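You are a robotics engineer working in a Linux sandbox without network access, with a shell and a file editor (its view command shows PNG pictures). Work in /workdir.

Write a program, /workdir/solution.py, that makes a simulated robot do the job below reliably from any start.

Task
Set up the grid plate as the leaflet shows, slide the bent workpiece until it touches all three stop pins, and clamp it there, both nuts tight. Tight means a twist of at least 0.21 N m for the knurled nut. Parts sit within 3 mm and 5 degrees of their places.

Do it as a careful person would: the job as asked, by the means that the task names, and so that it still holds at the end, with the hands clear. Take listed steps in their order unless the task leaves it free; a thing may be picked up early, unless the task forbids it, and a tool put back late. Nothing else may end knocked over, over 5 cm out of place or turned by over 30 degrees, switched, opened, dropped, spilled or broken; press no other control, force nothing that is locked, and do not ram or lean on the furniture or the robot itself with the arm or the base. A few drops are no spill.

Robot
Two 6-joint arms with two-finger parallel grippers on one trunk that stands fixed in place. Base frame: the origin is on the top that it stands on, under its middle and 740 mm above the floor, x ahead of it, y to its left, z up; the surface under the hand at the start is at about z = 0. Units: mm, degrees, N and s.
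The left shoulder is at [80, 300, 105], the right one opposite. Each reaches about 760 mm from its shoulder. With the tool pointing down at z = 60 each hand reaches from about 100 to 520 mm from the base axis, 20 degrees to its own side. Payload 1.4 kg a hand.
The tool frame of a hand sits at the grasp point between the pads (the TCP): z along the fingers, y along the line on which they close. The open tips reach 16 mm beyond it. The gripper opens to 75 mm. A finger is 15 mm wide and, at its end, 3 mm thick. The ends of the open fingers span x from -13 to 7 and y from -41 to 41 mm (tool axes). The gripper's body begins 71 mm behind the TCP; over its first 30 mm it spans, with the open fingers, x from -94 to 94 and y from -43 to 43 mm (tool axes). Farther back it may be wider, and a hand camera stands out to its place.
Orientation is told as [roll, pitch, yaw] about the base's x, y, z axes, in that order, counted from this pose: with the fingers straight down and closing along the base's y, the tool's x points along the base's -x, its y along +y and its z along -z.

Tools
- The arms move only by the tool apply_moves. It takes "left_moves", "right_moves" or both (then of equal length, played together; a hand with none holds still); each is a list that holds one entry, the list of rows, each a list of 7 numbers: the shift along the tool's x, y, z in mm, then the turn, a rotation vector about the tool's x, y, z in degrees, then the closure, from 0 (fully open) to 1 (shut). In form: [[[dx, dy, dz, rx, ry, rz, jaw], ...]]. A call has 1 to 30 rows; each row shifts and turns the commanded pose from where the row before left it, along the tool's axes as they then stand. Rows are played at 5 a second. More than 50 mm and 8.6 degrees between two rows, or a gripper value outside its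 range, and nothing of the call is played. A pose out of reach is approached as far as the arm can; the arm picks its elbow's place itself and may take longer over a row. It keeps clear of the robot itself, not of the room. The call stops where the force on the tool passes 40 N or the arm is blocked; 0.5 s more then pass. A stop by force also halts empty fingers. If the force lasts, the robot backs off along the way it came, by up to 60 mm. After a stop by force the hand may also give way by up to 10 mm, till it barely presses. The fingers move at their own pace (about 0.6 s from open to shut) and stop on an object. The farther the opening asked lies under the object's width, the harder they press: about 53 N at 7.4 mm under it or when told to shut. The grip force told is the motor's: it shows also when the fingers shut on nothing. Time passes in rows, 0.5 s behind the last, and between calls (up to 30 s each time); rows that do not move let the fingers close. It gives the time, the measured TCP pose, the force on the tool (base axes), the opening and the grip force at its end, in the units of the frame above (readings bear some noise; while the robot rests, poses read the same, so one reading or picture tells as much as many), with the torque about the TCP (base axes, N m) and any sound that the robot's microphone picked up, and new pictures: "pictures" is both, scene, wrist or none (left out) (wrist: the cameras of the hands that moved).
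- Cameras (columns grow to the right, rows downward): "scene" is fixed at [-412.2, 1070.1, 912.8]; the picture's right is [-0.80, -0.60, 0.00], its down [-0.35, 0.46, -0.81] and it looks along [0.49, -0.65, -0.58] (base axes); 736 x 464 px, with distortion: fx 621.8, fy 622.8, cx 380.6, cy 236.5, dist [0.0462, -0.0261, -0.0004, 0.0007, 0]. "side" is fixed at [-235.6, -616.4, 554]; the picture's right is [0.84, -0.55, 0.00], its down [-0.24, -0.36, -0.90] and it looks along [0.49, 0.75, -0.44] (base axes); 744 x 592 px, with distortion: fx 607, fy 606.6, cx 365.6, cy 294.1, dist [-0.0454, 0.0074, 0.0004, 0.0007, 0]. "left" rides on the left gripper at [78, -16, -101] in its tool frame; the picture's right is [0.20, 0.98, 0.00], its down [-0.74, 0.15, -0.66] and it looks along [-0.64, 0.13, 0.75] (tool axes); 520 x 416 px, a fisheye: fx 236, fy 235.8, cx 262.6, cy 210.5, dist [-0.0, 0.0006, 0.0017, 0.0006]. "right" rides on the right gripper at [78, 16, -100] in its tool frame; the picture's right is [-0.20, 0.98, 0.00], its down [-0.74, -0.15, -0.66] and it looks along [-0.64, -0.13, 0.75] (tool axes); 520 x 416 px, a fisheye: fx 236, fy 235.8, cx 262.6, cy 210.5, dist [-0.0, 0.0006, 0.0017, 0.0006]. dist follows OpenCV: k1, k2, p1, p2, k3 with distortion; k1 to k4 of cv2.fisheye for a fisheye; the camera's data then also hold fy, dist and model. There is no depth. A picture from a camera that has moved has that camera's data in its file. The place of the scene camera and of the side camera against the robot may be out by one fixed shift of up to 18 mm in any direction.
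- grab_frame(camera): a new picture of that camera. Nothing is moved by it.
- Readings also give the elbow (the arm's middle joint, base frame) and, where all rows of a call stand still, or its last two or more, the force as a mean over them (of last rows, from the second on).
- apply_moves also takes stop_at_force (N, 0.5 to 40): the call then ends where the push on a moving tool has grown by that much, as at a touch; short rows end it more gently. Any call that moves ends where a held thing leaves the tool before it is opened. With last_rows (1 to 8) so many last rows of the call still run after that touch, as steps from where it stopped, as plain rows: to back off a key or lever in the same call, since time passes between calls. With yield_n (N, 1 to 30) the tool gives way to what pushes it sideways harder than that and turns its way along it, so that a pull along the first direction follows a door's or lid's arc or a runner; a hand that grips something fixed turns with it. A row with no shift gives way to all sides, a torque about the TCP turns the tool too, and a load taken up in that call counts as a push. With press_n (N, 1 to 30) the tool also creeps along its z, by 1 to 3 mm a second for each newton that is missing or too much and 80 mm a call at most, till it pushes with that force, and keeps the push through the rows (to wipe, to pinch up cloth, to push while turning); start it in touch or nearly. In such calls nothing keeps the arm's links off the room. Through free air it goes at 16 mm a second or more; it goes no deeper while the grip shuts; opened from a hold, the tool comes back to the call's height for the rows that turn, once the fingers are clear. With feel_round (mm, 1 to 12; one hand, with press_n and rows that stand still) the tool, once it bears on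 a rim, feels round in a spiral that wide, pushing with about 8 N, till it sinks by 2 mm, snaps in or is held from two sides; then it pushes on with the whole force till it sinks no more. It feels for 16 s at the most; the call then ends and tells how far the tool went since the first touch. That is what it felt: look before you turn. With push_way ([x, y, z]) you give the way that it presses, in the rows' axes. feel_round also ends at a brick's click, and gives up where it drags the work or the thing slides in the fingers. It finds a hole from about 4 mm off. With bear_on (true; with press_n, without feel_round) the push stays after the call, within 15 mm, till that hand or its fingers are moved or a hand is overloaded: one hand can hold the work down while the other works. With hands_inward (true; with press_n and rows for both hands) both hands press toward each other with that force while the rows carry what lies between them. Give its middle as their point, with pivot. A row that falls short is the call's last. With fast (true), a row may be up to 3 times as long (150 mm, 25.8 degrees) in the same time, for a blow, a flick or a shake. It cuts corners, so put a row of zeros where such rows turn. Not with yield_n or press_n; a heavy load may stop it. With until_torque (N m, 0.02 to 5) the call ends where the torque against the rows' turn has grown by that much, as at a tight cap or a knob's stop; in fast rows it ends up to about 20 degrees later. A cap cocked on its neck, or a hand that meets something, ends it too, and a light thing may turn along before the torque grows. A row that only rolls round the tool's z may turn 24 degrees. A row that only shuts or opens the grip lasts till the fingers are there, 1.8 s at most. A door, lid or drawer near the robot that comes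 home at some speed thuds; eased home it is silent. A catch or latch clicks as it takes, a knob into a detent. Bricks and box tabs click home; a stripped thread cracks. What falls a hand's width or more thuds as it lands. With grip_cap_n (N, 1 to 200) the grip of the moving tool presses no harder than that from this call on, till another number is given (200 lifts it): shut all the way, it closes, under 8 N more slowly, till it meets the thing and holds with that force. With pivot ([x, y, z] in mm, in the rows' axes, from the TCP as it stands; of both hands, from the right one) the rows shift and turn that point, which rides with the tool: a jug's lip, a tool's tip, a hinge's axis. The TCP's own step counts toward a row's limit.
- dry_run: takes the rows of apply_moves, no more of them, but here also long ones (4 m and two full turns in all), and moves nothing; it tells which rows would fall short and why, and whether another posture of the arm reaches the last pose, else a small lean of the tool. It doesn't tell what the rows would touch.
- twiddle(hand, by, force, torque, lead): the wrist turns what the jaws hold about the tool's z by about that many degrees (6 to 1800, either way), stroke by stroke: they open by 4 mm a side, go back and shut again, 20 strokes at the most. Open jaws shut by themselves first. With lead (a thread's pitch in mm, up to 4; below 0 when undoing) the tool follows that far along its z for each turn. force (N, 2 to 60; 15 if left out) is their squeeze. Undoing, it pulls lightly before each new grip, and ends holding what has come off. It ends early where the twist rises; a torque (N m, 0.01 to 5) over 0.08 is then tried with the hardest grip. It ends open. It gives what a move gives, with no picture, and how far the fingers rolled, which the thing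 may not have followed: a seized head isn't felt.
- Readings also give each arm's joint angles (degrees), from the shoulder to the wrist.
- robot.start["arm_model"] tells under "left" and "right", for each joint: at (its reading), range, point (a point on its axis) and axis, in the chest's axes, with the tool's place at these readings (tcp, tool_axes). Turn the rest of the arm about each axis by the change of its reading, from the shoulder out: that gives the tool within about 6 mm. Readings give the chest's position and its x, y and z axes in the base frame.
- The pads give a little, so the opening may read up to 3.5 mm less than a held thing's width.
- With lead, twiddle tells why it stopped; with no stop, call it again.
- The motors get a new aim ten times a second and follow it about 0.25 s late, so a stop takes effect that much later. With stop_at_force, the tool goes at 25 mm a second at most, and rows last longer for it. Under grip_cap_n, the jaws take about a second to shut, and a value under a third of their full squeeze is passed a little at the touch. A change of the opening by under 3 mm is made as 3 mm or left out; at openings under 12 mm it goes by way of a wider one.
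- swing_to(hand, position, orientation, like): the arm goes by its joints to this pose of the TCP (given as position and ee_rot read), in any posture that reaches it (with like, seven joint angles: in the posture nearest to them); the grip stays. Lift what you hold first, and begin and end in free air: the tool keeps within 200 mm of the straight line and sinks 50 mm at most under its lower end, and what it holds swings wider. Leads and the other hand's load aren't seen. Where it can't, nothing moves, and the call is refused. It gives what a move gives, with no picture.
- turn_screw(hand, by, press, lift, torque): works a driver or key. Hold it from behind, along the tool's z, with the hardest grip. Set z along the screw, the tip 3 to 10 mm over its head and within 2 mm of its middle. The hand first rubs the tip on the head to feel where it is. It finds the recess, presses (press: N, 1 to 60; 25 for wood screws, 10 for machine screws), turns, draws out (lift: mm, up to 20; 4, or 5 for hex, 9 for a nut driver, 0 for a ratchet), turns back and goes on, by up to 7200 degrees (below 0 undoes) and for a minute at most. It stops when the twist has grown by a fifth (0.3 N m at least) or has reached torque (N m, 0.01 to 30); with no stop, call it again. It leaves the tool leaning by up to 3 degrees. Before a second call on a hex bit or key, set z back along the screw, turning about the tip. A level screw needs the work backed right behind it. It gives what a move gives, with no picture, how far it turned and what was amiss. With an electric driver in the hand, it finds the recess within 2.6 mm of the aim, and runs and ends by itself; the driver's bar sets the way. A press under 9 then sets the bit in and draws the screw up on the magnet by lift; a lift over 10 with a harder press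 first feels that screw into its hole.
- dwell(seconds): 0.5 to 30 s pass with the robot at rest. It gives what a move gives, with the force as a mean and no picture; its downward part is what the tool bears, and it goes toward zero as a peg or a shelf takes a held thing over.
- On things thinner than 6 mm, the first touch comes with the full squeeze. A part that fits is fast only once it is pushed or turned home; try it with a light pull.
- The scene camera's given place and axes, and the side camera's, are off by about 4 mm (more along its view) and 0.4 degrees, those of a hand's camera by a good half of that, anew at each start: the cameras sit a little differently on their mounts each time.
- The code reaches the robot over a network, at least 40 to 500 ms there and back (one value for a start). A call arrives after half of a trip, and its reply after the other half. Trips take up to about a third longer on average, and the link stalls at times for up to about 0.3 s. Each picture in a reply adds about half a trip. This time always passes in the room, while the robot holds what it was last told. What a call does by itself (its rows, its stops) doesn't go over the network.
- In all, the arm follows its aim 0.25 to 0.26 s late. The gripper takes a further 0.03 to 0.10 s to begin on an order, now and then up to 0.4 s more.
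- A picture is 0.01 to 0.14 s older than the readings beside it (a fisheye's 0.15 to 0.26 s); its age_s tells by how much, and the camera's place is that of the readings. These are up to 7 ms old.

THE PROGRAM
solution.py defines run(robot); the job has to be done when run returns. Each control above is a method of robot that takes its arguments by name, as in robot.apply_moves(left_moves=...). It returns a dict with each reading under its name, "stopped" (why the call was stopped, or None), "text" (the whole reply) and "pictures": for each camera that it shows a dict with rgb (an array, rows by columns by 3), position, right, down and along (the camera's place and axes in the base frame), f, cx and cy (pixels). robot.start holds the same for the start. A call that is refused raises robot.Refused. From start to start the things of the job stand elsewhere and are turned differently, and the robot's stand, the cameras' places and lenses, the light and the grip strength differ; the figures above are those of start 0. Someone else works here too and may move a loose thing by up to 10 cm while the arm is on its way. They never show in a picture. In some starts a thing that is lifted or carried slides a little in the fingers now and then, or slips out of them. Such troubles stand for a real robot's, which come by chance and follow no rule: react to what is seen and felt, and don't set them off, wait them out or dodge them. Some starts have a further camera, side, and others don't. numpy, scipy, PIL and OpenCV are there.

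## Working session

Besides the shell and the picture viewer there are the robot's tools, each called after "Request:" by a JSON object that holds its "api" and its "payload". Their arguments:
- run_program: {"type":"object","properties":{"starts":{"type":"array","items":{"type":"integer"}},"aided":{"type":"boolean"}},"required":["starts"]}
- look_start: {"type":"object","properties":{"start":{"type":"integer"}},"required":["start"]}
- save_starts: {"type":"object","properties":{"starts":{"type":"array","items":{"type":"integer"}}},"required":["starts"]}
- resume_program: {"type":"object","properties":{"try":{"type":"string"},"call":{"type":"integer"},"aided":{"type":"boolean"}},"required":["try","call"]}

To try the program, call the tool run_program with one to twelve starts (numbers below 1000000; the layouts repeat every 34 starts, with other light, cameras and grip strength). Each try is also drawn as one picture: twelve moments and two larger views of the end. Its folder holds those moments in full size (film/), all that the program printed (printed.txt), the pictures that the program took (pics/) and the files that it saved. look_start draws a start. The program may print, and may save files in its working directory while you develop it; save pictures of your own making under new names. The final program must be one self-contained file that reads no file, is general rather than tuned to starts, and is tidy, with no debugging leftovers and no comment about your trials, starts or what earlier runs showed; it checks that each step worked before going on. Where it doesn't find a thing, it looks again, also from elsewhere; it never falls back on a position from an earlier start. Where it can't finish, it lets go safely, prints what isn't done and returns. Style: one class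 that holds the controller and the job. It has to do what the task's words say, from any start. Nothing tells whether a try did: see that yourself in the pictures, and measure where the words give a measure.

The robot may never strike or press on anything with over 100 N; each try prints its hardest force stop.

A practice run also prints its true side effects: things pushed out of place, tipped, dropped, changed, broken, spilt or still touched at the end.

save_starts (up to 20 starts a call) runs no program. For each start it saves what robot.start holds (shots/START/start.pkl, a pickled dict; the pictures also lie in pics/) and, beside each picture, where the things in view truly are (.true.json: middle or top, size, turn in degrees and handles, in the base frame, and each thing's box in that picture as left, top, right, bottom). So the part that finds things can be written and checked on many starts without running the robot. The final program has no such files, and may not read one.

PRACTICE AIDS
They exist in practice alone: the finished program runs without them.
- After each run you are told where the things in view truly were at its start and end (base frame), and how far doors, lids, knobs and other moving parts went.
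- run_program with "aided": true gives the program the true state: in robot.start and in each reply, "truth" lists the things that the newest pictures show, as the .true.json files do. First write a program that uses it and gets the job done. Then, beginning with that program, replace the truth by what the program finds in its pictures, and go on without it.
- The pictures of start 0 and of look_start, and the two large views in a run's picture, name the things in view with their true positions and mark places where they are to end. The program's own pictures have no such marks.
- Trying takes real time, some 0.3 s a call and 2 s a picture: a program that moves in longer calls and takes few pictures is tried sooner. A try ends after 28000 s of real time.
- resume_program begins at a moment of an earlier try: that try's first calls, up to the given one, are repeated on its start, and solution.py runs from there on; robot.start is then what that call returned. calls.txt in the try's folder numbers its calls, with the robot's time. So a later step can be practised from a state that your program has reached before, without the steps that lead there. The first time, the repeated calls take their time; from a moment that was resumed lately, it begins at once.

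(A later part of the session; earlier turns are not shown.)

```bash
cd /workdir && cat src/g_act.py
```

```text
    # ---- Close looks

    def unhidden(self, view, part=None):
        """A picture without what the parts hide. Given a part, all that stands in front of it is left out."""
        eye = view.camera[:3, 3]
        reach = np.inf if part is None else np.linalg.norm(middle(part) - eye)
        before = [other for other in self.parts if other is not part and np.linalg.norm(middle(other) - eye) < reach]
        hidden = cover(view, [piece for other in before for piece in part_pieces(other)], 2)
        if part is not None:
            walls = [shape for shape in self.rack + [self.plate_solid()] if middle(part)[2] < shape.at[2, 3] + shape.half[2]]
            hidden |= shade_of(view, walls, reach)
        return masked(view, hidden)

    def refit(self, view, part, frame, spread, moves=()):
        """Corrects a part's pose from a picture, if it is about where it was taken to be, or where one of some moves
        in a frame would have put it."""
        view = self.unhidden(view, part)
        trials = [(part.at, reaches, 0) for reaches in (REACHES[-4:], REACHES[-6:], REACHES)]
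        trials += [(frame @ move @ np.linalg.inv(frame) @ part.at, REACHES[-6:], 0.05 + 0.3 * abs(move[0, 2])) for move in moves]
        best, found = 0.7 if part.kind is WORKPIECE else 0.5, False
        for guess, reaches, handicap in trials:
            fit = fit_outline([view], part.kind, guess, frame, spread, reaches)
            merit = fit.quality - handicap - 0.008 * bool(moves) * np.sum((fit.change[:6] / spread) ** 2)
            if merit > max(best + 0.02, 0.68 * bool(handicap)):
                best, found, part.at = merit, True, fit.at
            if best > 0.83:
                break
        return found

    def refit_resting(self, view, part, spread):
        return self.refit(view, part, pose(position=middle(part)), resting_spread(part, spread))

    def refit_held(self, view, part):
        """Finds where a part lies in the fingers; it may have slid down or swivelled."""
        tool = self.tool(view.arm)
        part.at = tool @ part.grip
        slips = [pose(turn(Y, angle), -slide * tool[2, :3] * (X + Z)) for angle in (0, 15, -15, 30, -30) for slide in range(0, 25, 6)]
        self.refit(view, part, tool, [2.5, 0.5, 1.5, 1.5, 3, 1.5], slips[1:])
        part.grip = np.linalg.inv(tool) @ part.at

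    def plate_in(self, view):
        """The plate's pose as one picture has it, which cancels what is left of the arm's errors there.
        If much is left, the picture is also used for the calibration."""
        fix = find_holes(self.unhidden(view), np.linalg.inv(self.plate) @ view.camera, 0.6)
        if fix is None:
            return self.plate
        seen = np.linalg.inv(fix.camera) @ pose(position=HOLE_DEPTH_SEEN * Z)
        if len(fix.holes) > 6 and np.linalg.norm((view.camera @ seen - self.plate)[:3, 3]) > 4.5:
            self.add_sighting(view, fix)
        return view.camera @ seen

    def identify(self, views, part):
        """The kinds and poses that fit near pictures of a part, best first, with scores up to 1."""
        open_views, out = [self.unhidden(view, part) for view in views], []
        bare = [self.bare(view, part) for view in open_views]
        steel = part.kind is WORKPIECE

        def rated(guess, used, spread):
            frame = pose(position=middle(guess))
            fit = fit_outline(open_views[used], guess.kind, guess.at, frame, spread, REACHES if steel else (7, 5, 3, 2, 2))
            coloured = match(bare[used], guess.kind, place(fit.at, guess.kind.middle), [fit.at], 1)[0][0]
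            return fit.quality if steel else 0.6 * fit.quality + 0.4 * coloured, fit.at

        for leaning in (False, True):
            guesses = distinct(self.explain(bare, alike(part.kind), middle(part), leaning), 35, 4)
            if steel:
                around = dots((-20, 0, 20), (-20, 0, 20)) if leaning else dots([0], [0])
                guesses += [new_part(WORKPIECE, part.at @ pose(turn(Z, yaw), at), 0) for at in around for yaw in (0, 14, -14)]
            for guess in guesses:
                if leans(guess):
                    guess.at = rated(guess, slice(None), [4, 4, 4, 10, 10, 10])[1]
                fits = [rated(guess, slice(k, k + 1), resting_spread(guess, 4 + 4 * steel)) for k in range(len(views))]
                unlikely = 0.05 * leans(guess) + 0.05 * (guess.at[2, 2] < -0.9 and guess.kind is not PAD)
                at = fits[0][1] if leans(guess) else grounded(views[0], guess, fits[0][1])
                out.append(new_part(guess.kind, at, np.mean([score for score, _ in fits]) - unlikely))
            out.sort(key=lambda guess: -guess.score)
            if out and out[0].score > (0.8 if steel else 0.7):
                break
        return distinct(out, 20, 2)

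    def inspect(self, part):
        """Looks at a resting part from near by and follows it if it was moved. It is forgotten if it is not found."""
        for _ in range(3):
            views, guesses = [], []
            for slant in (36, 64):
                view = self.look_from(slant, middle(part), (160, 200, 260, 340), views)
                if view is None:
                    break
                views.append(view)
                guesses = self.identify(views, part)
                scores = [guess.score for guess in guesses] + [0, 0]
                if scores[0] < 0.25 or scores[0] > max(0.62, scores[1] + 0.11) and not leans(guesses[0]):
                    break
            if guesses and guesses[0].score > {"black": 0.52, "steel": 0.7}.get(part.kind.colour, 0.4):
                part.kind, part.at, part.score = guesses[0].kind, guesses[0].at, guesses[0].score
                self.map_around(views, middle(part))
                return True
            moved = self.recognise(views, [part.kind], cells_near(middle(part), 150), part) if views else []
            moved = [guess for guess in moved if guess.score > 0.25 and np.linalg.norm(middle(guess) - middle(part)) > 8]
            if not moved:
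                break
            part.kind, part.at = moved[0].kind, moved[0].at
        self.forget(part)
        return False

    def on_plate(self, part):
        return gap(self.plate_solid(), middle(part)[None] * (X + Y))[0] < 0

    def forget(self, part):
        self.parts.remove(part)
        self.missed[part.kind] = middle(part) * (X + Y)

    def survey(self):
        """Pictures of the whole bench from both hands."""
        views = []
        for arm in self.arms:
            self.set_jaw(arm, 75, 0)
            views += [self.look(arm) for q in SURVEY if self.travel(arm, mirrored(arm.side, q) + arm.errors[:6])]
        return views

    def take_stock(self, views):
        """Maps the bench anew, with all the loose parts on it."""
        self.parts = [part for part in self.parts if part.home]
        self.map_bench(views)
        self.parts += self.recognise(views, KINDS)
        self.map_clutter()

    def candidates(self, kind):
        """Things that may be loose parts of a kind: known ones, then ones near where it was lost, then ones anywhere."""
        def known():
            loose = [part for part in self.parts if not part.home and part.kind in alike(kind)]
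            return sorted(loose, key=lambda part: (part.tries + (part.kind is not kind), not self.on_plate(part), -part.score))

        def around(point, distances, looks):
            views = []
            for _ in range(looks):
                views += filter(None, [self.look_from(10, point, distances, views)])
                for part in self.recognise(views, [kind], cells_near(point, 260))[:3] if views else ():
                    self.parts.append(part)
                    yield part

        yield from known()
        if kind in self.missed:
            yield from around(self.missed[kind], (250, 320), 3)
        self.take_stock([self.develop(view) for view in self.survey()])
        yield from known()
        for _, point, _ in islands(opened(self.ground & ~self.clear & ~self.known, 4)):
            yield from around(point, (200, 280), 1)
        for point in dots((160, 420), (0, 280, -280, 560, -560)):
            yield from around(point, (280, 360), 1)

    # ---- Handling

    def attempt(self, action, part, step):
        """Does a planned step. If it fails, steps like it count as costlier from then on."""
        if step and not action(part, step):
            step.arm.failures.append(step.tool)
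            return False
        return bool(step)

    def grasp(self, part, step):
        """Shuts the fingers on a part. Tells whether they have it."""
        arm, kind = step.arm, part.kind
        self.set_jaw(arm, (step.width or kind.width) + JAW_ROOM, 0)
        if not self.travel(arm, self.solve(arm, hover(step.tool))):
            return False
        before = part.at
        if not self.refit_resting(self.develop(self.look(arm)), part, 1.5):
            return False
        tool = part.at @ np.linalg.inv(before) @ step.tool
        if np.linalg.norm((tool - step.tool)[:3, 3]) > 8:
            return False
        if self.glide(arm, tool @ pose(position=-4 * Z), 9):
            self.glide(arm, hover(self.tool(arm)), 8)
            return False
        self.settle(arm, tool, within=0.9, tries=3)
        self.set_jaw(arm, 0, 4)
        if not self.holds(arm, kind) and (arm.width < 4 or kind is WORKPIECE):
            self.let_go(arm, step.width or kind.width)
            return False
        part.grip, arm.held = np.linalg.inv(self.tool(arm)) @ part.at, part
        if self.holds(arm, kind) and step.width is None:
            anchor = place(np.linalg.inv(part.at), tool[:3, 3]) * (Z if kind.closing is None else 1)
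            part.grip = squared(kind, part.grip, anchor)
        return True

    def holds(self, arm, kind):
        """Whether the fingers stand as they do with a part squarely between them."""
        return abs(arm.width + 1.2 - kind.width) < 2.6 and arm.width > EMPTY

    def unhand(self, arm):
        if arm.held:
            arm.held.at = self.tool(arm) @ arm.held.grip
            arm.held.grip = arm.held = None

    def let_go(self, arm, width=0):
        """Opens the fingers beyond a width, or beyond where they stand, and backs away."""
        self.unhand(arm)
        self.set_jaw(arm, max(width, arm.width + 1) + JAW_ROOM - 4, 3)
        self.glide(arm, hover(self.tool(arm)), 8)

    def tool_for(self, part, at, near):
        """The tool's pose, closest to a given one, that holds a part at a pose."""
        spin = 0
        if part.kind.closing is None:
            local = np.linalg.inv(at) @ near @ part.grip
            spin = np.degrees(np.arctan2(local[1, 0] - local[0, 1], local[0, 0] + local[1, 1]))
        return at @ pose(turn(Z, spin)) @ np.linalg.inv(part.grip)

    def put(self, part, step):
        """Carries the part in the hand to a stop and sets it down, still held. Tells whether that worked."""
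        arm, stop, grip = step.arm, step.stop, part.grip
        arrived = self.travel(arm, self.solve(arm, shifted(step.tool, stop.rise * Z)))
        if not arrived:
            self.glide(arm, shifted(self.tool(arm), 30 * Z), 5)
        view = self.develop(self.look(arm))
        at = stop.at if stop.name is None else self.plate_in(view) @ np.linalg.inv(self.plate) @ stop.at
        self.refit_held(view, part)
        tool = self.tool_for(part, at, step.tool)
        if not arrived or twist(part.kind, grip, part.grip) > 5 or np.linalg.norm((tool - step.tool)[:3, 3]) > 7:
            return False
        if not self.reachable(arm, self.solve(arm, shifted(tool, np.outer((0, stop.rise), Z))), 0).all():
            return False
        if self.sunk(part.kind, stop.at):
            return self.seat(arm, part, tool, self.sunk(part.kind, stop.at))
        self.settle(arm, shifted(tool, (stop.rise - 8) * Z), part.kind.middle @ part.grip[:3, :3].T + part.grip[:3, 3], 1.5, 2)
        return not (self.glide(arm, shifted(tool, 3 * Z), 5) or self.glide(arm, shifted(tool, -2 * Z), 2, False))

    def seat(self, arm, part, tool, depth):
        """Lowers a held part into its hole or over its stud. While it bears on the rim, it is tried farther and farther aside,
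        mostly along the camera's line of sight, where the pictures tell least. If it bears too early, it hangs lower."""
        along = turn(Z, heading(tool[:3, 3] - (tool @ arm.mount)[:3, 3]))
        rim, floor = tool[2, 3] + depth, tool[2, 3] + THREAD_LENGTH * (part.kind is NUT)
        tries, spacing = (22, 0.8) if part.kind is STRAP else (10, 1.5)
        for k in range(tries):
            aim = shifted(tool, along @ (turn(Z, 137.5 * k)[:, 0] * spacing * np.sqrt(k) * [1.25, 0.8, 0]))
            self.glide(arm, shifted(aim, (depth + 5) * Z), 6)
            self.settle(arm, shifted(aim, (depth + 3) * Z), part.grip[:3, 3], 0.5, 2 if k else 4)
            aim[2, 3] = max(self.tool(arm)[2, 3], rim + 3) - 15
            if self.glide(arm, aim, 3, False) or not self.holds(arm, part.kind):
                break
            here = self.tool(arm)
            if here[2, 3] < max(rim - 6, floor + 1.5):
                self.glide(arm, shifted(here, (floor - 3 - here[2, 3]) * Z), 3, False)
                return True
            if here[2, 3] > rim + 4.5:
                part.grip = shifted(part.grip, (rim - here[2, 3]) * here[2, :3] * (X + Z))
                break
        self.glide(arm, shifted(self.tool(arm), (max(rim - self.tool(arm)[2, 3], 0) + LIFT + 4) * Z), 5)
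        return False

    def dropped(self, arm):
        """Whether the part has left the fingers. Then it is lost till it is found again."""
        part = arm.held
        if arm.width > EMPTY:
            return False
        self.let_go(arm)
        self.forget(part)
        return True

    def set_aside(self, arm):
        """Leaves the part in the hand at a free place near by; from a little above it, if the fingers are in the way."""
        part, here = arm.held, self.tool(arm)[:3, 3]
        near = sorted(self.relays(part), key=lambda stop: np.linalg.norm(stop.at[:3, 3] - here) + 30 * stop.cost)[:80]
        stops = (self.stop(part.kind, shifted(stop.at, height * Z), name=stop.name) for height in (0, 7, 18)
                 for stop in near if not (height and stop.name))
        for _, step in zip(range(4), filter(None, (self.plan(part, stop, arm, False) for stop in stops))):
            if self.attempt(self.put, part, step):
                return self.let_go(arm)
            if self.dropped(arm):
                return None
        self.park(arm)
        lowest = place(self.tool(arm) @ part.grip, part.kind.corners)[:, 2].min()
        self.glide(arm, shifted(self.tool(arm), -lowest * Z), 4, False, stop_at_force=12)
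        return self.let_go(arm)

    def drag(self, piece):
        """Draws the workpiece toward an arm under its shut fingertips, for when its flange is out of reach."""
        arm = min(self.arms, key=lambda arm: abs(piece.at[1, 3] - 300 * arm.side))
        shapes, balls = self.obstacles(piece), hand_balls(0, 0)
        toward = heading([60, 300 * arm.side, 0] - piece.at[:3, 3])
        pulls = DRAG * turn(Z, toward + np.arange(-60, 61, 15))[:, :, 0]
        swept = place(piece.at, WORKPIECE.balls[:, :3]) + pulls[:, None, None] * np.linspace(0.3, 1, 5)[:, None, None]
        room = np.min([gap(shape, swept).min((1, 2)) for shape in shapes + FEET + [self.plate_solid()]], 0)
        pull = pulls[(np.minimum(room, 25) + 0.3 * pulls @ pulls[4] / DRAG).argmax()]
        spots = place(piece.at, dots(np.linspace(-56, 56, 5), (-32, -5, 22)) + 2 * Z)
        leans = turn(Z, toward + np.arange(150, 211, 15))[:, None] @ turn(Y, -np.arange(0, 56, 5)) @ DOWN
        tools = pose(leans.reshape(-1, 3, 3), spots[:, None]).reshape(-1, 4, 4) @ pose(position=(-6, 0, -16))
        ways = np.array([tools, shifted(tools, 30 * Z), shifted(tools, pull)])
        q = self.solve(arm, ways)
        good = self.reachable(arm, q, 3).all(0)
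        if good.any():
            good[good] = self.clearance(arm, q[0, good], balls, shapes + part_solids(piece)[1:])[1:].min(0) > 6
        for tool in sorted(tools[good], key=lambda tool: tool[2, 2] - tool[:3, 3] @ pull / 400 / DRAG)[:1]:
            self.set_jaw(arm, 0, 0)
            if self.travel(arm, self.solve(arm, shifted(tool, 30 * Z))):
                self.glide(arm, shifted(tool, -16 * Z), 4, False)
                self.glide(arm, shifted(tool, pull - 16 * Z), 3, False)
                piece.at = shifted(piece.at, pull)
                self.glide(arm, shifted(self.tool(arm), 60 * Z), 6)

    def carry(self, part, goal):
        """Takes a part to a goal, or to a place from which it can be taken better. Tells whether it is at the goal."""
        take = self.plan(part, goal) or self.plan_pinch(part)
        if take is None and part.kind is WORKPIECE and not self.on_plate(part):
            self.drag(part)
        if not self.attempt(self.grasp, part, take):
            part.tries += 1
            return False
        arm = take.arm
        self.glide(arm, shifted(self.tool(arm), (take.stop.rise + 3) * Z), 5)
        for _ in range(4):
            step = take.width is None and self.holds(arm, part.kind) and self.plan(part, goal, arm)
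            if self.attempt(self.put, part, step):
                self.let_go(arm)
                return step.stop is goal
            if self.dropped(arm):
                return False
        self.set_aside(arm)
        return False
```

```bash
cd /workdir && cat src/h_job.py src/z_run.py
```

```text
    # ---- The job

    def get_bearings(self):
        """Calibrates both arms on the plate, maps the bench and finds the parts."""
        raised = [(arm, mirrored(arm.side, SURVEY[0])) for arm in self.arms]
        rows = max(len(self.sweep(arm, [q])) for arm, q in raised)
        self.play([(arm, self.sweep(arm, [q], rows)) for arm, q in raised])
        views = self.survey()
        for arm in self.arms:
            self.learn_camera(arm, [view for view in views if view.arm is arm])
        unused = [self.develop(view) for view in views]
        for _ in range(2):
            unused = [view for view in unused if not self.sight_plate(view)]
        if self.plate is None:
            raise Unfinished("the grid plate was not found")
        self.map_bench([view for view in self.rebased(views) if view.arm.sightings])
        self.map_clutter(BIN_HEIGHT)
        for arm in self.arms[::-1]:
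            for _ in range(4 if arm.sightings else 7):
                been = np.array([sighting.q for sighting in arm.sightings] + [view.q for view in views if view.arm is arm][len(SURVEY):] + [arm.q])

                def rate(sight, q):
                    novelty = np.linalg.norm((q[:, None] - been) * [1, 1.5, 1.5, 1, 1, 0.4], axis=2).min(1)
                    return 4 * np.maximum(0, sight[:, 2] + 0.8) + np.abs(q[:, 4]) / 40 - novelty / 30

                view = self.look_at(arm, self.plate[:3, 3], (230, 300, 380), rate)
                if view is not None:
                    views.append(view)
                    self.sight_plate(view)
        self.take_stock(self.rebased(views))

    def rebased(self, views):
        for view in views:
            view.camera = self.camera(view.arm, view.q, view.slack)
        return views

    def offset(self, part, at, view):
        """How far a picture shows a part from a pose on the plate: shift and turn. None if it does not show it there."""
        part.at = at = self.plate_in(view) @ at
        turning = 1 if part.kind.closing is None else 5
        if not self.refit(view, part, pose(position=middle(part)), [2, 2, 2, 1.5, 1.5, turning]):
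            return None
        return as_change(np.linalg.inv(at) @ part.at)

    def sits(self, part, at):
        """Whether a part that was just let go is seen at its place, by the hand as it stands or else from elsewhere."""
        views = [self.develop(self.look(self.busy))]
        while views[-1] is not None:
            off = self.offset(part, at, views[-1])
            if off is not None and (np.abs(off) < ([9, 9, 4, 4, 4, 8] if part.kind is WORKPIECE else [3, 3, 3, 4, 4, 3])).all():
                part.at = self.plate @ at @ nudge(off * (part.kind.closing is not None))
                return True
            if len(views) == 3:
                break
            views.append(self.look_from(35, place(self.plate @ at, part.kind.middle), (160, 220), views))
        return False

    def install(self, entry):
        """Brings a part to its place in the fixture."""
        kind = entry.kind
        at = shifted(entry.at, OFF_THE_PINS * (kind is WORKPIECE))
        rests = shifted(at, THREAD_LENGTH * Z * (kind is NUT))
        for _ in range(14):
            part = next((part for part in self.candidates(kind) if self.inspect(part) and part.kind is kind), None)
            if part is None:
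                raise Unfinished(f"no loose {kind.name} was found")
            if self.carry(part, self.stop(kind, self.plate @ at, name=entry.hole)) and self.sits(part, rests):
                part.home = entry
                return part
        raise Unfinished(f"the {kind.name} could not be put at {entry.hole}")

    def gaps(self, piece):
        """The workpiece's gaps to the three pins, as a picture from above shows them."""
        view = self.look_from(0, place(self.plate, np.array([-15.0, -5, 17])), (170, 220))
        at = np.linalg.inv(self.plate) @ piece.at
        off = None if view is None else self.offset(piece, at, view)
        if off is None:
            return np.full(3, np.inf)
        piece.at = self.plate @ at @ nudge(off)
        pins = [GRID[entry.hole] + 16 * Z for entry in FIXTURE if entry.kind is PIN]
        return gap(part_solids(piece)[0], place(self.plate, np.array(pins))) - 8

    def touches(self, piece):
        return self.gaps(piece).max() < 0.5

    def slide(self, piece):
        """Slides the workpiece by its flange against the side pins and along them to the end pin, rocks it home,
        and gives it a last push with one finger."""
        goal = self.stop(WORKPIECE, self.plate @ piece.home.at, name=piece.home.hole)
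        for _ in range(5):
            step = self.plan(piece, goal, relay=False)
            if self.attempt(self.grasp, piece, step):
                arm, axes, view = step.arm, self.plate[:3, :3], self.develop(self.look(step.arm))
                plate = self.plate_in(view)
                self.refit_held(view, piece)
                home = self.tool_for(piece, plate @ piece.home.at, step.tool)
                home[2, 3] = self.tool(arm)[2, 3]
                away = (self.tool(arm) - home)[:3, 3] @ axes[:, 0]

                def push(x, y, yaw=0.0):
                    self.glide(arm, pose(turn(Z, yaw) @ home[:3, :3], home[:3, 3] + axes @ [x, y, 0]), 1.5, False)

                for aim in ((away, 6), (away, 2), (-5, 2), (-4, 8, 1.5), (-4, 8, -1.5), (-4, 8)):
                    push(*aim)
                self.unhand(arm)
                self.set_jaw(arm, 12, 3)
                push(-3, 12)
                self.glide(arm, home, 2)
                self.glide(arm, hover(self.tool(arm)), 8)
            if self.touches(piece):
                return
        raise Unfinished("the workpiece does not touch all three pins")

    def free_turn(self, arm, nut, ask):
        """The widest run of headings, falling, through which an upright hand can turn a nut.
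        It keeps well off the robot's body, or comes as near as the robot allows when asked."""
        yaws = np.arange(180, -180, -7.5)
        q = self.solve(arm, self.on_nut(nut.at, yaws, 0))
        free = self.reachable(arm, q, 5) & self.reachable(arm, self.solve(arm, self.on_nut(nut.at, yaws, HOVER)), 3)
        _, beside, body = self.clearance(arm, np.where(free[:, None], q, WORK_POSE), NUT.hand, self.obstacles(nut))
        run = longest_run(free & (beside > 3) & (body > (BODY_HIT if ask else BODY_CLEAR)))
        if ask and len(run) > 1:
            run = run[longest_run(np.r_[np.concatenate([self.permitted(arm, q[half]) for half in np.array_split(run, 2)]), False])]
        return yaws[run[:1]] - 7.5 * np.arange(min(len(run), 30))

    def on_nut(self, at, yaws, height):
        return at @ pose(turn(Z, yaws) @ DOWN, np.multiply.outer(20 + height + 0 * yaws, Z))

    def reach_nut(self, nut, end):
        """Brings open fingers round a nut at one end of their stroke. Gives the arm, the nut's lowest pose,
        the stroke's headings and the nut's height."""
        for ask in (False, True):
            choices = [(arm, self.free_turn(arm, nut, ask)) for arm in self.arms]
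            arm, yaws = max(choices, key=lambda choice: len(choice[1]) + 0.5 * (choice[0] is self.busy))
            if len(yaws) > 14:
                break
        self.set_jaw(arm, NUT.width + JAW_ROOM - 4, 0)
        if len(yaws) < 5 or not self.travel(arm, self.solve(arm, self.on_nut(nut.at, yaws[end], HOVER))):
            raise Unfinished(f"no hand can turn the nut at {nut.home.hole}")
        at = self.plate_in(self.develop(self.look(arm))) @ nut.home.at
        height = max(nut.at[2, 3] - (self.plate @ nut.home.at)[2, 3], 0)
        self.glide(arm, self.on_nut(at, yaws[end], height), 7)
        return arm, at, yaws, height

    def loosen(self, nut):
        arm, at, yaws, height = self.reach_nut(nut, -1)
        self.set_jaw(arm, 0, 3)
        self.play([(arm, self.solve(arm, self.on_nut(at, yaws[::-1], height)))], False)
        self.let_go(arm, NUT.width)

    def tighten(self, nut):
        """Runs a nut down its stud, stroke by stroke, and twists it tight. Tells whether it took the twist."""
        arm, at, yaws, height = self.reach_nut(nut, 0)
        tight, fall = False, THREAD_PITCH * (yaws[0] - yaws) / 360
        for _ in range(int(1.6 * THREAD_LENGTH / fall[-1])):
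            self.set_jaw(arm, 0, 3)
            if not self.holds(arm, NUT):
                break
            ring = self.solve(arm, self.on_nut(at, yaws[1:], height - 0.8 - fall[1:]))
            tight = self.play([(arm, ring)], False, until_torque=0.25) and self.twist_tight(arm, at, height, yaws[-1])
            if tight:
                break
            height = max(height - fall[-1], 0)
            self.set_jaw(arm, NUT.width + JAW_ROOM - 4, 2)
            back = yaws[:np.abs((self.yaw_on(arm, at) - yaws + 180) % 360 - 180).argmin() + 1][::-1]
            self.play([(arm, self.solve(arm, self.on_nut(at, np.r_[back[1::2], yaws[0]], height)))], fast=True)
        self.let_go(arm, NUT.width)
        nut.at = shifted(self.plate @ nut.home.at, (0 if tight else height) * Z)
        return bool(tight)

    def yaw_on(self, arm, at):
        return heading((np.linalg.inv(at) @ self.tool(arm))[:3, :3] @ -X)

    def twist_tight(self, arm, at, height, last):
        """Twists on in small steps till the wrist trails far enough, then eases off. False if the nut still runs."""
        yaw, lags = self.yaw_on(arm, at), [0]
        for turned in np.arange(2, min((yaw - last) % 360 + 4, 40), 1.5):
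            self.play([(arm, self.solve(arm, self.on_nut(at, np.array([yaw - turned]), height - 0.8)))], False)
            lags.append(arm.q[5] - arm.aim[5])
            if lags[-1] > TIGHT_LAG:
                break
        self.play([(arm, [self.joints(arm)])], False)
        return lags[-1] > TIGHT_LAG or len(lags) > 12 and min(lags[-8:]) > LEAST_LAG

    def clamp(self, nut):
        """Tightens a nut and sees that it is down on its strap."""
        for _ in range(3):
            if self.tighten(nut) and self.sits(nut, nut.home.at):
                return
        raise Unfinished(f"the nut at {nut.home.hole} is not tight")

    def work(self):
        self.get_bearings()
        for part in list(filter(self.on_plate, self.parts)):
            self.inspect(part)
        for entry in FIXTURE:
            part = self.install(entry)
            if entry.kind is WORKPIECE:
                piece = part
                self.slide(piece)
        nuts = [part for part in self.parts if part.home and part.kind is NUT]
        for _ in range(3):
            if not self.touches(piece):
                self.slide(piece)
            for nut in nuts + nuts[:1]:
                self.clamp(nut)
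            if self.touches(piece) or self.touches(piece):
                return
            for nut in nuts:
                self.loosen(nut)
        raise Unfinished("the workpiece leaves its pins as it is clamped")

    def run(self):
        try:
            self.work()
            print("The workpiece is clamped against its three pins and both nuts are tight.")
        except (Unfinished, self.robot.Refused) as trouble:
            left = [f"{entry.kind.name} at {entry.hole}" for entry in FIXTURE if entry not in [part.home for part in self.parts]]
            print(f"Not done: {trouble}. Not in place: {', '.join(left) or 'nothing'}. The workpiece is not clamped.")
        for arm in self.arms:
            if arm.held:
                self.set_aside(arm)
        for arm in sorted(self.arms, key=lambda arm: arm is not self.busy):
            self.park(arm)


def run(robot):
    Fixturer(robot).run()
```

```bash
cd /workdir && cat src/a_geo.py src/b_tparts.py
```

```text
"""Sets up fixture W-22 on the grid plate and clamps the bent workpiece in it.

Units are mm and degrees. Poses are 4x4 matrices. The world frame is the base frame as the
hand cameras see it once they are calibrated on the plate's holes; the bench top is z = 0.
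"""
import re

import cv2
import numpy as np
from scipy.ndimage import map_coordinates, maximum_filter
from scipy.optimize import least_squares
from scipy.spatial.transform import Rotation

X, Y, Z = np.eye(3)
DOWN = np.diag([-1.0, 1.0, -1.0])

# The arms. Joint angles are counted alike on both sides, from the pose with the tool down.
SIDE = {"left": 1, "right": -1}
UPPER_ARM, FOREARM, WRIST_DROP = 264.0, np.array([245.0, 0, 60]), 74.0
WRIST_TO_TCP = np.array([44.0, 0, 166.3])
JOINT_LOW = np.array([-148.0, -88, -88, -178, -88, -118])
JOINT_HIGH = np.array([148.0, 118, 85, -2, 88, 118])
FRICTION = np.array([0.27, 0.43, 0.6, 0.45, 0.45, 0.48])
JOINT_SCATTER = 0.13
JOINT_PLAY = 0.2
# An arm's unknowns: joint offsets (0:6), the tool's shift at the work pose (6:9), the turn of its camera (9:12),
# the hand's length (12), the lean of its base (13:15), its joints' sag per N m (15:19), its first joint's play (19).
ERROR_MEAN = np.array([0.0] * 12 + [0, 0, -0.6, 0.03, 0.15, 0.45, 1.0, JOINT_PLAY])
ERROR_SPREAD = np.array([1, 1, 1.2, 3, 2, 2.5] + [6.0] * 3 + [0.3] * 3 + [2, 0.4, 0.6, 0.03, 0.08, 0.2, 0.3, 0.06])
WORK_POSE = np.array([0, 15, 8, -23, 0, 0.0])
SURVEY = np.array([[5, -10, 20, -25, -35, 105], [-12, -25, 32, -8, -35, 80], [42, -10, 20, -25, -35, 100],
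                   [85, -25, 30, -10, -35, 100], [50, 5, 0, -5, 25, -95], [-22, -8, 10, -12, 30, -100]], float)
PARK = np.array([60.0, 0, 10, -18, 0, 0])
TRAVEL_GAP, HOVER, LIFT, JAW_ROOM, EMPTY = 18.0, 45.0, 16.0, 16.0, 0.6
# The robot guards its own body, which is modelled only roughly here: between these gaps the robot is asked.
BODY_CLEAR, BODY_HIT = 40.0, -25.0

# The grid plate. Its frame lies on its top face at hole D3, x from column A to G, y from row 1 to 5.
PITCH, PLATE_HALF, PLATE_TOP = 40.0, np.array([148.0, 108]), 22.0
GRID = {column + str(row): np.array([PITCH * (i - 3), PITCH * (row - 3), 0])
        for i, column in enumerate("ABCDEFG") for row in range(1, 6)}
STUDS, STUD_HEIGHT, PEG_LENGTH = ("C1", "E1"), 40.5, 14.0
HOLES = np.array([at for name, at in GRID.items() if name not in STUDS])
HOLE_DEPTH_SEEN = 0.8
CORNER_MARK = np.array([[-133.5, y, 0] for y in (68, 78, 88, 94)] + [[x, 94, 0] for x in (-124, -114, -104)])

# Colours as log(red / green) and log(blue / green), with the gripper's grey at zero.
MAT_HUE = np.array([-0.33, -0.17])


class Record:
    """Named values. Two records are equal only if they are the same one."""

    def __init__(self, **values):
        vars(self).update(values)


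class Unfinished(Exception):
    """A step of the job cannot be done."""


def turn(axis, angle):
    """Rotation matrices about one axis, one for each angle."""
    a = np.radians(np.asarray(angle, float))[..., None, None]
    k = np.cross(np.eye(3), axis)
    return np.eye(3) + np.sin(a) * k + (1 - np.cos(a)) * (k @ k)


def pose(rotation=np.eye(3), position=(0, 0, 0)):
    rotation, position = np.asarray(rotation), np.asarray(position, float)
    out = np.zeros(np.broadcast_shapes(rotation.shape[:-2], position.shape[:-1]) + (4, 4))
    out[..., :3, :3], out[..., :3, 3], out[..., 3, 3] = rotation, position, 1
    return out


def nudge(change):
    """The pose of a shift and a rotation vector."""
    return pose(Rotation.from_rotvec(change[3:6], degrees=True).as_matrix(), change[:3])


def as_change(t):
    return np.concatenate([t[..., :3, 3], Rotation.from_matrix(t[..., :3, :3]).as_rotvec(degrees=True)], -1)


def steps_between(poses):
    return as_change(np.linalg.inv(poses[:-1]) @ poses[1:])


def row_lengths(steps, shift, angle):
    return np.maximum(np.linalg.norm(steps[:, :3], axis=1) / shift, np.linalg.norm(steps[:, 3:], axis=1) / angle)


def resample(rows, clock, times):
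    return np.array([np.interp(times, clock, column) for column in rows.T]).T


def shifted(t, shift):
    return pose(t[..., :3, :3], t[..., :3, 3] + shift)


def place(t, points):
    """Points given in a pose's own axes, told in the outer frame."""
    return points @ np.swapaxes(t[..., :3, :3], -1, -2) + (t[..., None, :3, 3] if t.ndim > 2 else t[:3, 3])


def unit(v):
    return v / (np.linalg.norm(v, axis=-1, keepdims=True) + 1e-12)


def chain(side, q):
    """The tool's pose, and each joint's place and axis, for joint angles q."""
    q = np.asarray(q, float)
    swing = turn(Z, q[..., 0])
    upper, fore, hand = (swing @ turn(Y, q[..., 1:n].sum(-1)) for n in (2, 3, 4))
    tool = hand @ turn(X, q[..., 4]) @ turn(Z, q[..., 5]) @ DOWN
    base = np.array([60.0, 300 * side, 105]) + 0 * q[..., :3]
    shoulder = base + 20 * swing[..., 0]
    elbow = shoulder + UPPER_ARM * upper[..., 2]
    knuckle = elbow + fore @ FOREARM
    wrist = knuckle - WRIST_DROP * hand[..., 2]
    joints = np.stack([base, shoulder, elbow, knuckle, wrist, wrist], -2)
    axes = np.stack([swing[..., 2], swing[..., 1], swing[..., 1], swing[..., 1], hand[..., 0], -tool[..., 2]], -2)
    return pose(tool, wrist + tool @ WRIST_TO_TCP), joints, axes


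def joints_for(side, t):
    """Joint angles, elbow up, for tool poses; NaN where the arm is too short."""
    wrist = t[..., :3, 3] - t[..., :3, :3] @ WRIST_TO_TCP - [60, 300 * side, 105]
    swing = np.degrees(np.arctan2(wrist[..., 1], wrist[..., 0]))
    m = turn(Z, -swing) @ t[..., :3, :3] @ DOWN
    pitch = np.arctan2(m[..., 0, 2], m[..., 2, 2])
    out = np.hypot(wrist[..., 0], wrist[..., 1]) - 20 + WRIST_DROP * np.sin(pitch)
    up = wrist[..., 2] + WRIST_DROP * np.cos(pitch)
    span, fore = np.hypot(out, up), np.linalg.norm(FOREARM)
    with np.errstate(invalid="ignore"):
        bend = np.arccos((span ** 2 - UPPER_ARM ** 2 - fore ** 2) / (2 * UPPER_ARM * fore))
    lean = np.arctan2(out, up) - np.arctan2(fore * np.sin(bend), UPPER_ARM + fore * np.cos(bend))
    elbow = bend - np.arctan2(FOREARM[0], FOREARM[2])
    rest = [lean, elbow, pitch - lean - elbow, -np.arcsin(np.clip(m[..., 1, 2], -1, 1)),
            np.arctan2(m[..., 1, 0], m[..., 1, 1])]
    return np.stack([swing, *np.degrees(rest)], -1)


def read_pose(reply, name):
    angles = Rotation.from_euler("xyz", reply[name + "_ee_rot"], degrees=True)
    return pose(angles.as_matrix() @ DOWN, reply[name + "_position"])


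def camera_pose(picture):
    axes = np.array([picture["right"], picture["down"], picture["along"]]).T
    return pose(Rotation.from_matrix(axes).as_matrix(), picture["position"])


def joint_errors(errors, q, slack):
    """How far the links truly stand from the motors' readings."""
    tool, joints, axes = chain(1, q)
    masses = [(1.4, joints[..., 1:3, :].mean(-2)), (1.0, joints[..., 2:4, :].mean(-2)), (0.5, joints[..., 4, :]),
              (0.9, tool[..., :3, 3] + tool[..., :3, :3] @ [-35, 0, -90])]
    out = errors[:6] - errors[19] * np.multiply.outer(slack, np.eye(6)[0])
    for joint in range(1, 5):
        moment = sum(9.81e-3 * mass * (at - joints[..., joint, :]) for mass, at in masses[joint - 1:])
        out = out + np.multiply.outer(errors[14 + joint] * (np.cross(Z, moment) * axes[..., joint, :]).sum(-1), np.eye(6)[joint])
    return out


def base_error(side, errors):
    """The move of a whole arm that goes with its joint offsets."""
    work = chain(side, np.array([WORK_POSE, WORK_POSE + errors[:6]]))[0][:, :3, 3]
    return pose(position=work[0]) @ nudge([*errors[6:9], *errors[13:15], 0]) @ pose(position=-work[1])


def heading(v):
    return np.degrees(np.arctan2(v[..., 1], v[..., 0]))


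def longest_run(marks):
    """The indices of the longest stretch of true values in a ring."""
    runs = [np.cumprod(np.roll(marks, -first)).sum() for first in range(len(marks))]
    return (np.argmax(runs) + np.arange(max(runs))) % len(marks)


def mirrored(side, q):
    return q * [side, 1, 1, 1, side, side]


def effort(change):
    """About how many seconds a change of joint angles takes."""
    return np.abs(change * [1.3, 1.3, 1.3, 1, 1, 1]).max(-1) / 30


def lathe(*profile, sides=24):
    """The corners of a turned piece from its (radius, height) pairs."""
    circle = turn(Z, np.arange(sides) * 360 / sides)[:, :, 0]
    return np.vstack([circle * radius + height * Z for radius, height in profile])


def ramp(value, low, high):
    return np.clip((value - low) / (high - low), 0, 1)


def tint(view, colour):
    """How well each pixel of a picture shows a colour, from 0 to 1."""
    if colour not in view.tints:
        red, blue = view.hue[..., 0], view.hue[..., 1]
        plain = ramp(np.hypot(red - MAT_HUE[0], blue - MAT_HUE[1]), 0.12, 0.24) * ramp(np.hypot(red, blue), 0.34, 0.24)
        shade = cv2.GaussianBlur(view.light, (0, 0), 0.7) - view.mat_light
        view.tints[colour] = {
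            "blue": lambda: ramp(blue - red, 0.4, 0.7) * ramp(blue, 0.05, 0.25),
            "brass": lambda: ramp(blue, -0.32, -0.55) * ramp(red + 0.2 * blue, 0.35, 0.2),
            "orange": lambda: ramp(red + 0.2 * blue, 0.25, 0.5),
            "black": lambda: np.maximum(plain * ramp(shade, 0.5, 0.2), ramp(shade, -0.55, -0.9) * ramp(np.hypot(red, blue), 0.5, 0.35)),
            "steel": lambda: plain,
            "white": lambda: plain * ramp(shade, 0.3, 0.7),
            "mat": lambda: cv2.erode(view.mat.view(np.uint8), np.ones((2, 2))),
            "any": lambda: ramp(np.hypot(red - MAT_HUE[0], blue - MAT_HUE[1]), 0.12, 0.24),
        }[colour]().astype(np.float32)
    return view.tints[colour]


def grasp_table(closing, headings, anchors, depths, contact):
    """Tool poses in a part's frame that close on its contact points, and their costs."""
    rotations = (turn(closing, np.arange(-180, 180, 7.5))[:, None] @ turn(Z, headings) @ DOWN).reshape(-1, 3, 3)
    tools = np.concatenate([pose(rotations, anchor - rotations @ [1 - depth / 4, 0, 16 - depth])
                            for anchor in np.array(anchors, float) for depth in depths])
    x, _, z = np.moveaxis(place(np.linalg.inv(tools), np.array(contact, float)), -1, 0)
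    front, back, _ = finger_slice(16 - z)
    held = (z < 15) & (z > -14) & (x < front - 1) & (x > back + 1)
    length = np.sqrt(12 * sum(np.ma.array(v, mask=~held).var(1).filled(0) for v in (x, z)))
    bite = np.max(np.where(held, 16 - z, 0), 1)
    good = length > 5
    return tools[good], 8 / length[good] + 8 / bite[good]


def part_kind(name, pieces, bores, width, grasps, stances, closing=None):
    """A kind of part: its convex pieces with their colours, its bores (x, y, top, radius), how it is gripped,
    and how it can lie on the bench (turn, cost of leaving it so). Turned parts have no closing way of their own."""
    corners, solids, balls = np.vstack([points for _, points in pieces]), [], []
    for _, points in pieces:
        low, high = points.min(0), points.max(0)
        half, radius = (high - low) / 2, 0.0
        if closing is None:
            half, radius = half * Z, half[0]
        solids.append(solid(pose(position=(low + high) / 2), half, radius))
        rim = [np.linspace(a, b, int((b - a) / 18) + 2) for a, b in zip(low, high)]
        balls += [(x, y, z, 1) for x in rim[0] for y in rim[1] for z in rim[2]]
    stances = [(pose(rotation, -(corners @ rotation.T)[:, 2].min() * Z), cost) for rotation, cost in stances]
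    return Record(name=name, pieces=pieces, bores=bores, width=width, grasps=grasps[0], grasp_costs=grasps[1],
                  stances=stances, closing=closing, corners=corners, solids=solids, balls=np.array(balls),
                  hand=hand_balls(width + JAW_ROOM, width), colour=pieces[0][0], size=np.linalg.norm(np.ptp(corners, axis=0)),
                  anchor=grasps[0][:, :3, 3].mean(0), middle=(pieces[0][1].min(0) + pieces[0][1].max(0)) / 2,
                  spins=pose(turn(Z, np.arange(0, 360, 15 if closing is None else 360))))


def round_grasps(low, high, heights):
    return grasp_table(Y, [0], np.outer(heights, Z), (4, 6, 9, 12), np.outer(np.arange(low, high + 0.1), Z))


UPRIGHT, FLIPPED, LYING = turn(Y, [0, 180, 90])
PEG = lathe((3.8, 0), (4.8, 1), (4.8, PEG_LENGTH))
STRAP_SIDE = ((-12.8, 0), (-12.8, 9.85), (24, 9.85), (45.4, 4.1), (45.4, 0))
PAD = part_kind("pad", [("blue", lathe((12.8, 14), (12.8, 28.1), (11.9, 29))), ("any", PEG)], [], 26,
                round_grasps(14, 28, (19, 21.5, 24)), [(UPRIGHT, 4), (FLIPPED, 0), (LYING, 1)])
PIN = part_kind("pin", [("brass", lathe((7.85, 14), (7.85, 54.4), (6.3, 56))), ("brass", PEG)], [], 16,
                round_grasps(14, 54, (20, 29, 38, 47)), [(UPRIGHT, 12), (LYING, 3)])
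SLEEVE = part_kind("sleeve", [("black", lathe((8.7, 0), (9.45, 0.7), (9.45, 16.3), (8.7, 17)))], [(0, 0, 17, 4.8)], 18.7,
                   round_grasps(1, 16, (7, 10)), [(UPRIGHT, 0), (LYING, 6)])
NUT = part_kind("nut", [("black", lathe((14.7, 5), (14.7, 17))), ("black", lathe((8, 0), (8, 5)))], [(0, 0, 17, 4.2)], 29.5,
                round_grasps(5, 17, (11,)), [(UPRIGHT, 0), (FLIPPED, 0), (LYING, 3)])
STRAP = part_kind("strap", [("orange", np.array([[x, y, z] for x in (-10.75, 10.75) for y, z in STRAP_SIDE]))], [(0, 0, 9.85, 4.65)], 22,
                  grasp_table(X, [90, -90], [(0, 3, 5)], (2, 3, 4.5, 7),
                              [(0, y, z) for y in range(-12, 23, 2) for z in range(1, 10, 2)]),
                  [(UPRIGHT, 0), (FLIPPED, 0), (turn(X, 90), 6)], X)
WORKPIECE = part_kind("workpiece", [("steel", box((-70, -45, 0), (70, 45, 2))), ("steel", box((-70, 43, 0), (70, 45, 34)))],
                      [(-50, 12, 2, 4.5), (50, 12, 2, 4.5)], 2,
                      grasp_table(Y, [0, 180], [(0, 44, 22)], (6, 11), [(x, 44, z) for x in range(-24, 25, 3) for z in range(4, 35, 3)]),
                      [(UPRIGHT, 0)], Y)


PINCHES = (turn(Z, np.arange(0, 360, 10))[:, None, None] @ turn(X, np.arange(-24, 25, 12))[:, None]
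           @ turn(Y, np.arange(-62, 41, 6)) @ DOWN).reshape(-1, 3, 3)
KINDS = (WORKPIECE, PAD, PIN, STRAP, NUT, SLEEVE)


def new_part(kind, at, score):
    """A part: its pose, how well it was recognised, its failed grasps, its pose in a hand, and its entry in the fixture."""
    return Record(kind=kind, at=at, score=score, tries=0, grip=None, home=None)


def alike(kind):
    return [other for other in KINDS if other.colour == kind.colour]


def twist(kind, a, b):
    """The angle between two poses of a part, as far as it can be told."""
    if kind.closing is not None:
        return np.linalg.norm(as_change(np.linalg.inv(a) @ b)[3:])
    along = a[:3, 2] @ b[:3, 2]
    return np.degrees(np.arccos(np.clip(abs(along) if kind is SLEEVE else along, -1, 1)))


def distinct(guesses, angle, count):
    """The first few guesses that differ in kind or by more than an angle."""
    out = []
    for guess in guesses:
        if len(out) == count or guess.score < 0.05:
            break
        if all(guess.kind is not other.kind or twist(guess.kind, guess.at, other.at) > angle for other in out):
            out.append(guess)
    return out


def leans(part):
    return max(part.at[2, :3] @ stance[2, :3] for stance, _ in part.kind.stances) < 0.99 and (
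        part.kind.closing is not None or 0.14 < abs(part.at[2, 2]) < 0.99)


def resting_spread(part, spread, height=2):
    """How far a part that rests on something may be from its pose: shifts and turns."""
    even = part.kind.closing is None and abs(part.at[2, 2]) > 0.9
    return [spread, spread, height, 0.7, 0.7, 1 if even else 2 * spread]


def grounded(view, part, at):
    """A pose of a part, moved along the line of sight till it is as low as the part stands."""
    sight = place(at, part.kind.middle) - view.camera[:3, 3]
    rise = place(part.at, part.kind.corners)[:, 2].min() - place(at, part.kind.corners)[:, 2].min()
    return shifted(at, sight * rise / sight[2])


def part_pieces(part):
    return [place(part.at, corners) for _, corners in part.kind.pieces]


def middle(part):
    return place(part.at, part.kind.middle)


def part_solids(part):
    return [solid(part.at @ shape.at, shape.half, shape.radius) for shape in part.kind.solids]


def load_balls(part):
    return np.c_[place(part.grip, part.kind.balls[:, :3]), part.kind.balls[:, 3]]


def hover(tools):
    """Where the open fingers come from on their way to a grasp."""
    return shifted(tools, HOVER * unit(Z - tools[..., :3, 2]))


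def passages(stop, tools):
    """The poses that the tool passes on its ways to a stop and from it."""
    return np.array([hover(tools), (tools + hover(tools)) / 2, tools, shifted(tools, stop.rise * Z)])


def likeness(tools, earlier, stop):
    """For each earlier tool pose near a stop, the distances of some tool poses from it and their alignment, up to 3."""
    for tool in earlier:
        if np.linalg.norm((tool - stop.at)[:3, 3]) < 130:
            yield np.linalg.norm((tools - tool)[:, :3, 3], axis=1), np.einsum("nij,ij->n", tools[:, :3, :3], tool[:3, :3])


def squared(kind, grip, anchor):
    """A part's pose in the hand once the shut fingers have squared and centred it."""
    way = grip[1, :3]
    want = unit(way * [1, 1, 0]) if kind.closing is None else kind.closing * np.sign(way @ kind.closing)
    rotation = grip[:3, :3] @ Rotation.from_rotvec(np.cross(want, way)).as_matrix()
    return pose(rotation, place(grip, anchor) * [1, 0, 1] - rotation @ anchor)


def outline(view, kind, at):
    """Points on a thing's outline and on the rims of its bores, their normals in the picture, and the colour inside."""
    rings, out = [], []
    for colour, corners in kind.pieces:
        corners = place(at, corners)
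        ring = corners[cv2.convexHull(project(view, corners).astype(np.float32), returnPoints=False)[:, 0]]
        rings.append((colour, ring))
    facing = at[:3, 2] @ unit(view.camera[:3, 3] - at[:3, 3])
    for x, y, top, radius in kind.bores if abs(facing) > 0.35 else ():
        rings.append((None, place(at, lathe((radius, top * (facing > 0))) + [x, y, 0])))
    traced = []
    for colour, ring in rings:
        ring = np.vstack([ring, ring[:1]])
        length = np.r_[0, np.cumsum(np.linalg.norm(np.diff(project(view, ring), axis=0), axis=1) + 1e-6)]
        stops = np.linspace(0, length[-1], int(np.clip(length[-1] / 2, 12, 110)), endpoint=False)
        points, ahead = (resample(ring, length, (stops + extra) % length[-1]) for extra in (0, 0.3))
        pixels = project(view, points)
        normals = unit(project(view, ahead) - pixels)[:, ::-1] * [1, -1]
        traced.append((colour, points, pixels, normals * np.sign(((pixels - pixels.mean(0)) * normals).sum())))
    for colour, points, pixels, normals in traced:
        keep = np.all([sample(view.free.view(np.uint8), pixels + normals * d) > 0 for d in (-1.5, 2.5)], 0)
        for other, _, around, _ in traced[:len(kind.pieces)]:
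            if around is not pixels and (colour or other is not None and around is not traced[0][2]):
                polygon = around.astype(np.float32)
                keep &= np.array([cv2.pointPolygonTest(polygon, p, True) < -0.3 for p in (pixels + normals).tolist()])
        if keep.any():
            out.append((colour, points[keep], pixels[keep], normals[keep]))
    return out


def find_edges(view, colour, pixels, normals, reach):
    """How far along each normal the nearest fitting edge lies, and how sure that is."""
    along = np.arange(-reach - 2, reach + 2.1, 0.5)
    line = pixels[:, None] + normals[:, None] * along[:, None]
    side = normals[:, None, ::-1] * [0.8, -0.8]
    colours = np.sqrt(sum(sample(view.rgb.astype(np.float32), line + k * side) for k in (-1, 0, 1)) / 3)
    steps = np.array([values[:, 6:-2] - values[:, 2:-6] for values in (colours, colours ** 3.6)])
    if colour == "brass":
        own = unit((colours ** 3.6 * sample(tint(view, colour), line)[..., None] ** 4).sum((0, 1)))
        steps[1] -= (steps[1] @ own)[..., None] * own
    strength, sharp = np.sqrt(steps.mean(-1) ** 2 + 9 * steps.var(-1))
    score = strength / (strength + 1.0)
    if colour:
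        match = sample(tint(view, colour), line)
        inside, outside = match[:, :-8], match[:, 8:]
        score = score * (0.15 + inside) * (1.2 - outside * (colour != "steel" or reach > 2.5))
    best = np.clip((score * (1 - 0.35 * (along[4:-4] / reach) ** 2)).argmax(1), 1, score.shape[1] - 2)
    sure = np.minimum(score[np.arange(len(best)), best] / 0.4, 1)
    for values in (strength, sharp, sharp, sharp):
        around = np.take_along_axis(values, best[:, None] + [-1, 0, 1], 1)
        best = np.clip(best + around.argmax(1) - 1, 1, score.shape[1] - 2)
    around = np.take_along_axis(sharp, best[:, None] + [-1, 0, 1], 1)
    return along[best + 4] + 0.5 * peak_offset(*around.T), sure * (around.argmax(1) == 1)


REACHES = (22, 14, 9, 6, 4, 3, 2, 2)


def fit_outline(views, kind, at, frame, spread, reaches):
    """Moves a thing, by shifts and turns in a frame's axes that are likely within a spread, till its outline fits."""
    x, spread, local = np.zeros(7), np.r_[spread, 0.35], np.linalg.inv(frame) @ at
    quality, error = 0.0, spread
    for reach in reaches:
        now, rows, misses, weights = frame @ nudge(x), [], [], []
        for view in views:
            for colour, points, pixels, normals in outline(view, kind, now @ local):
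                offset, sure = find_edges(view, colour, pixels, normals, reach)
                moves = np.concatenate([np.broadcast_to(frame[:3, :3].T[:, None], (3, len(points), 3)),
                                        np.radians(np.cross(frame[:3, :3].T[:, None], points - now[:3, 3]))])
                slopes = ((project(view, points + 0.1 * moves) - pixels) * normals).sum(-1).T / 0.1
                rows.append(np.c_[slopes, np.full(len(points), 1.0 if colour else -1.0)])
                misses.append(offset - rows[-1][:, 6] * x[6])
                weights.append(sure)
        if not rows:
            break
        rows, misses, weights, step = np.vstack(rows), np.concatenate(misses), np.concatenate(weights), np.zeros(7)
        for scale in (reach, reach / 2, max(reach / 4, 0.5), max(reach / 4, 0.5)):
            trust = weights / (1 + ((misses - rows @ step) / scale) ** 2) / 0.8 ** 2
            normal = rows.T @ (rows * trust[:, None]) + np.diag(spread ** -2.0)
            step = np.linalg.solve(normal, rows.T @ (trust * misses) - x / spread ** 2)
        x = x + step
        quality = np.sum(np.sqrt(weights) * (np.abs(misses - rows @ step) < 1.0)) / max(len(misses), 20)
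        error = np.sqrt(np.diag(np.linalg.inv(normal)))
    return Record(at=frame @ nudge(x) @ local, quality=quality, change=x, error=error)



def cheapest_chain(table, stop_costs, grasp_costs, holder):
    """The cost and the (stop, arm, grasp) steps of the best way to stop 0, from stop 1 or from an arm's last grasp.
    The table holds the cost of each stop for each arm and grasp."""
    to_go, rounds = np.where(np.arange(len(table)), np.inf, 0.0), []
    for _ in range(4):
        leaving = table + to_go[:, None, None]
        taking = (table + leaving.min(0) + grasp_costs).reshape(len(table), -1)
        rounds.append((leaving, taking))
        to_go = np.r_[0, (taking.min(1) + stop_costs)[1:]]
    if holder is None:
        total, hold = taking[1].min(), divmod(taking[1].argmin(), table.shape[2])
        steps = [(1, *hold)]
    else:
        steps, hold = [], (holder, table.shape[2] - 1)
        total = leaving[:, hold[0], hold[1]].min()
    if not np.isfinite(total):
        return total, []
    for k in range(3, -1, -1):
        stop = rounds[k][0][:, hold[0], hold[1]].argmin()
        steps.append((stop, *hold))
        if stop == 0:
            return total, steps
        hold = divmod(rounds[k - 1][1][stop].argmin(), table.shape[2])
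        steps.append((stop, *hold))
```

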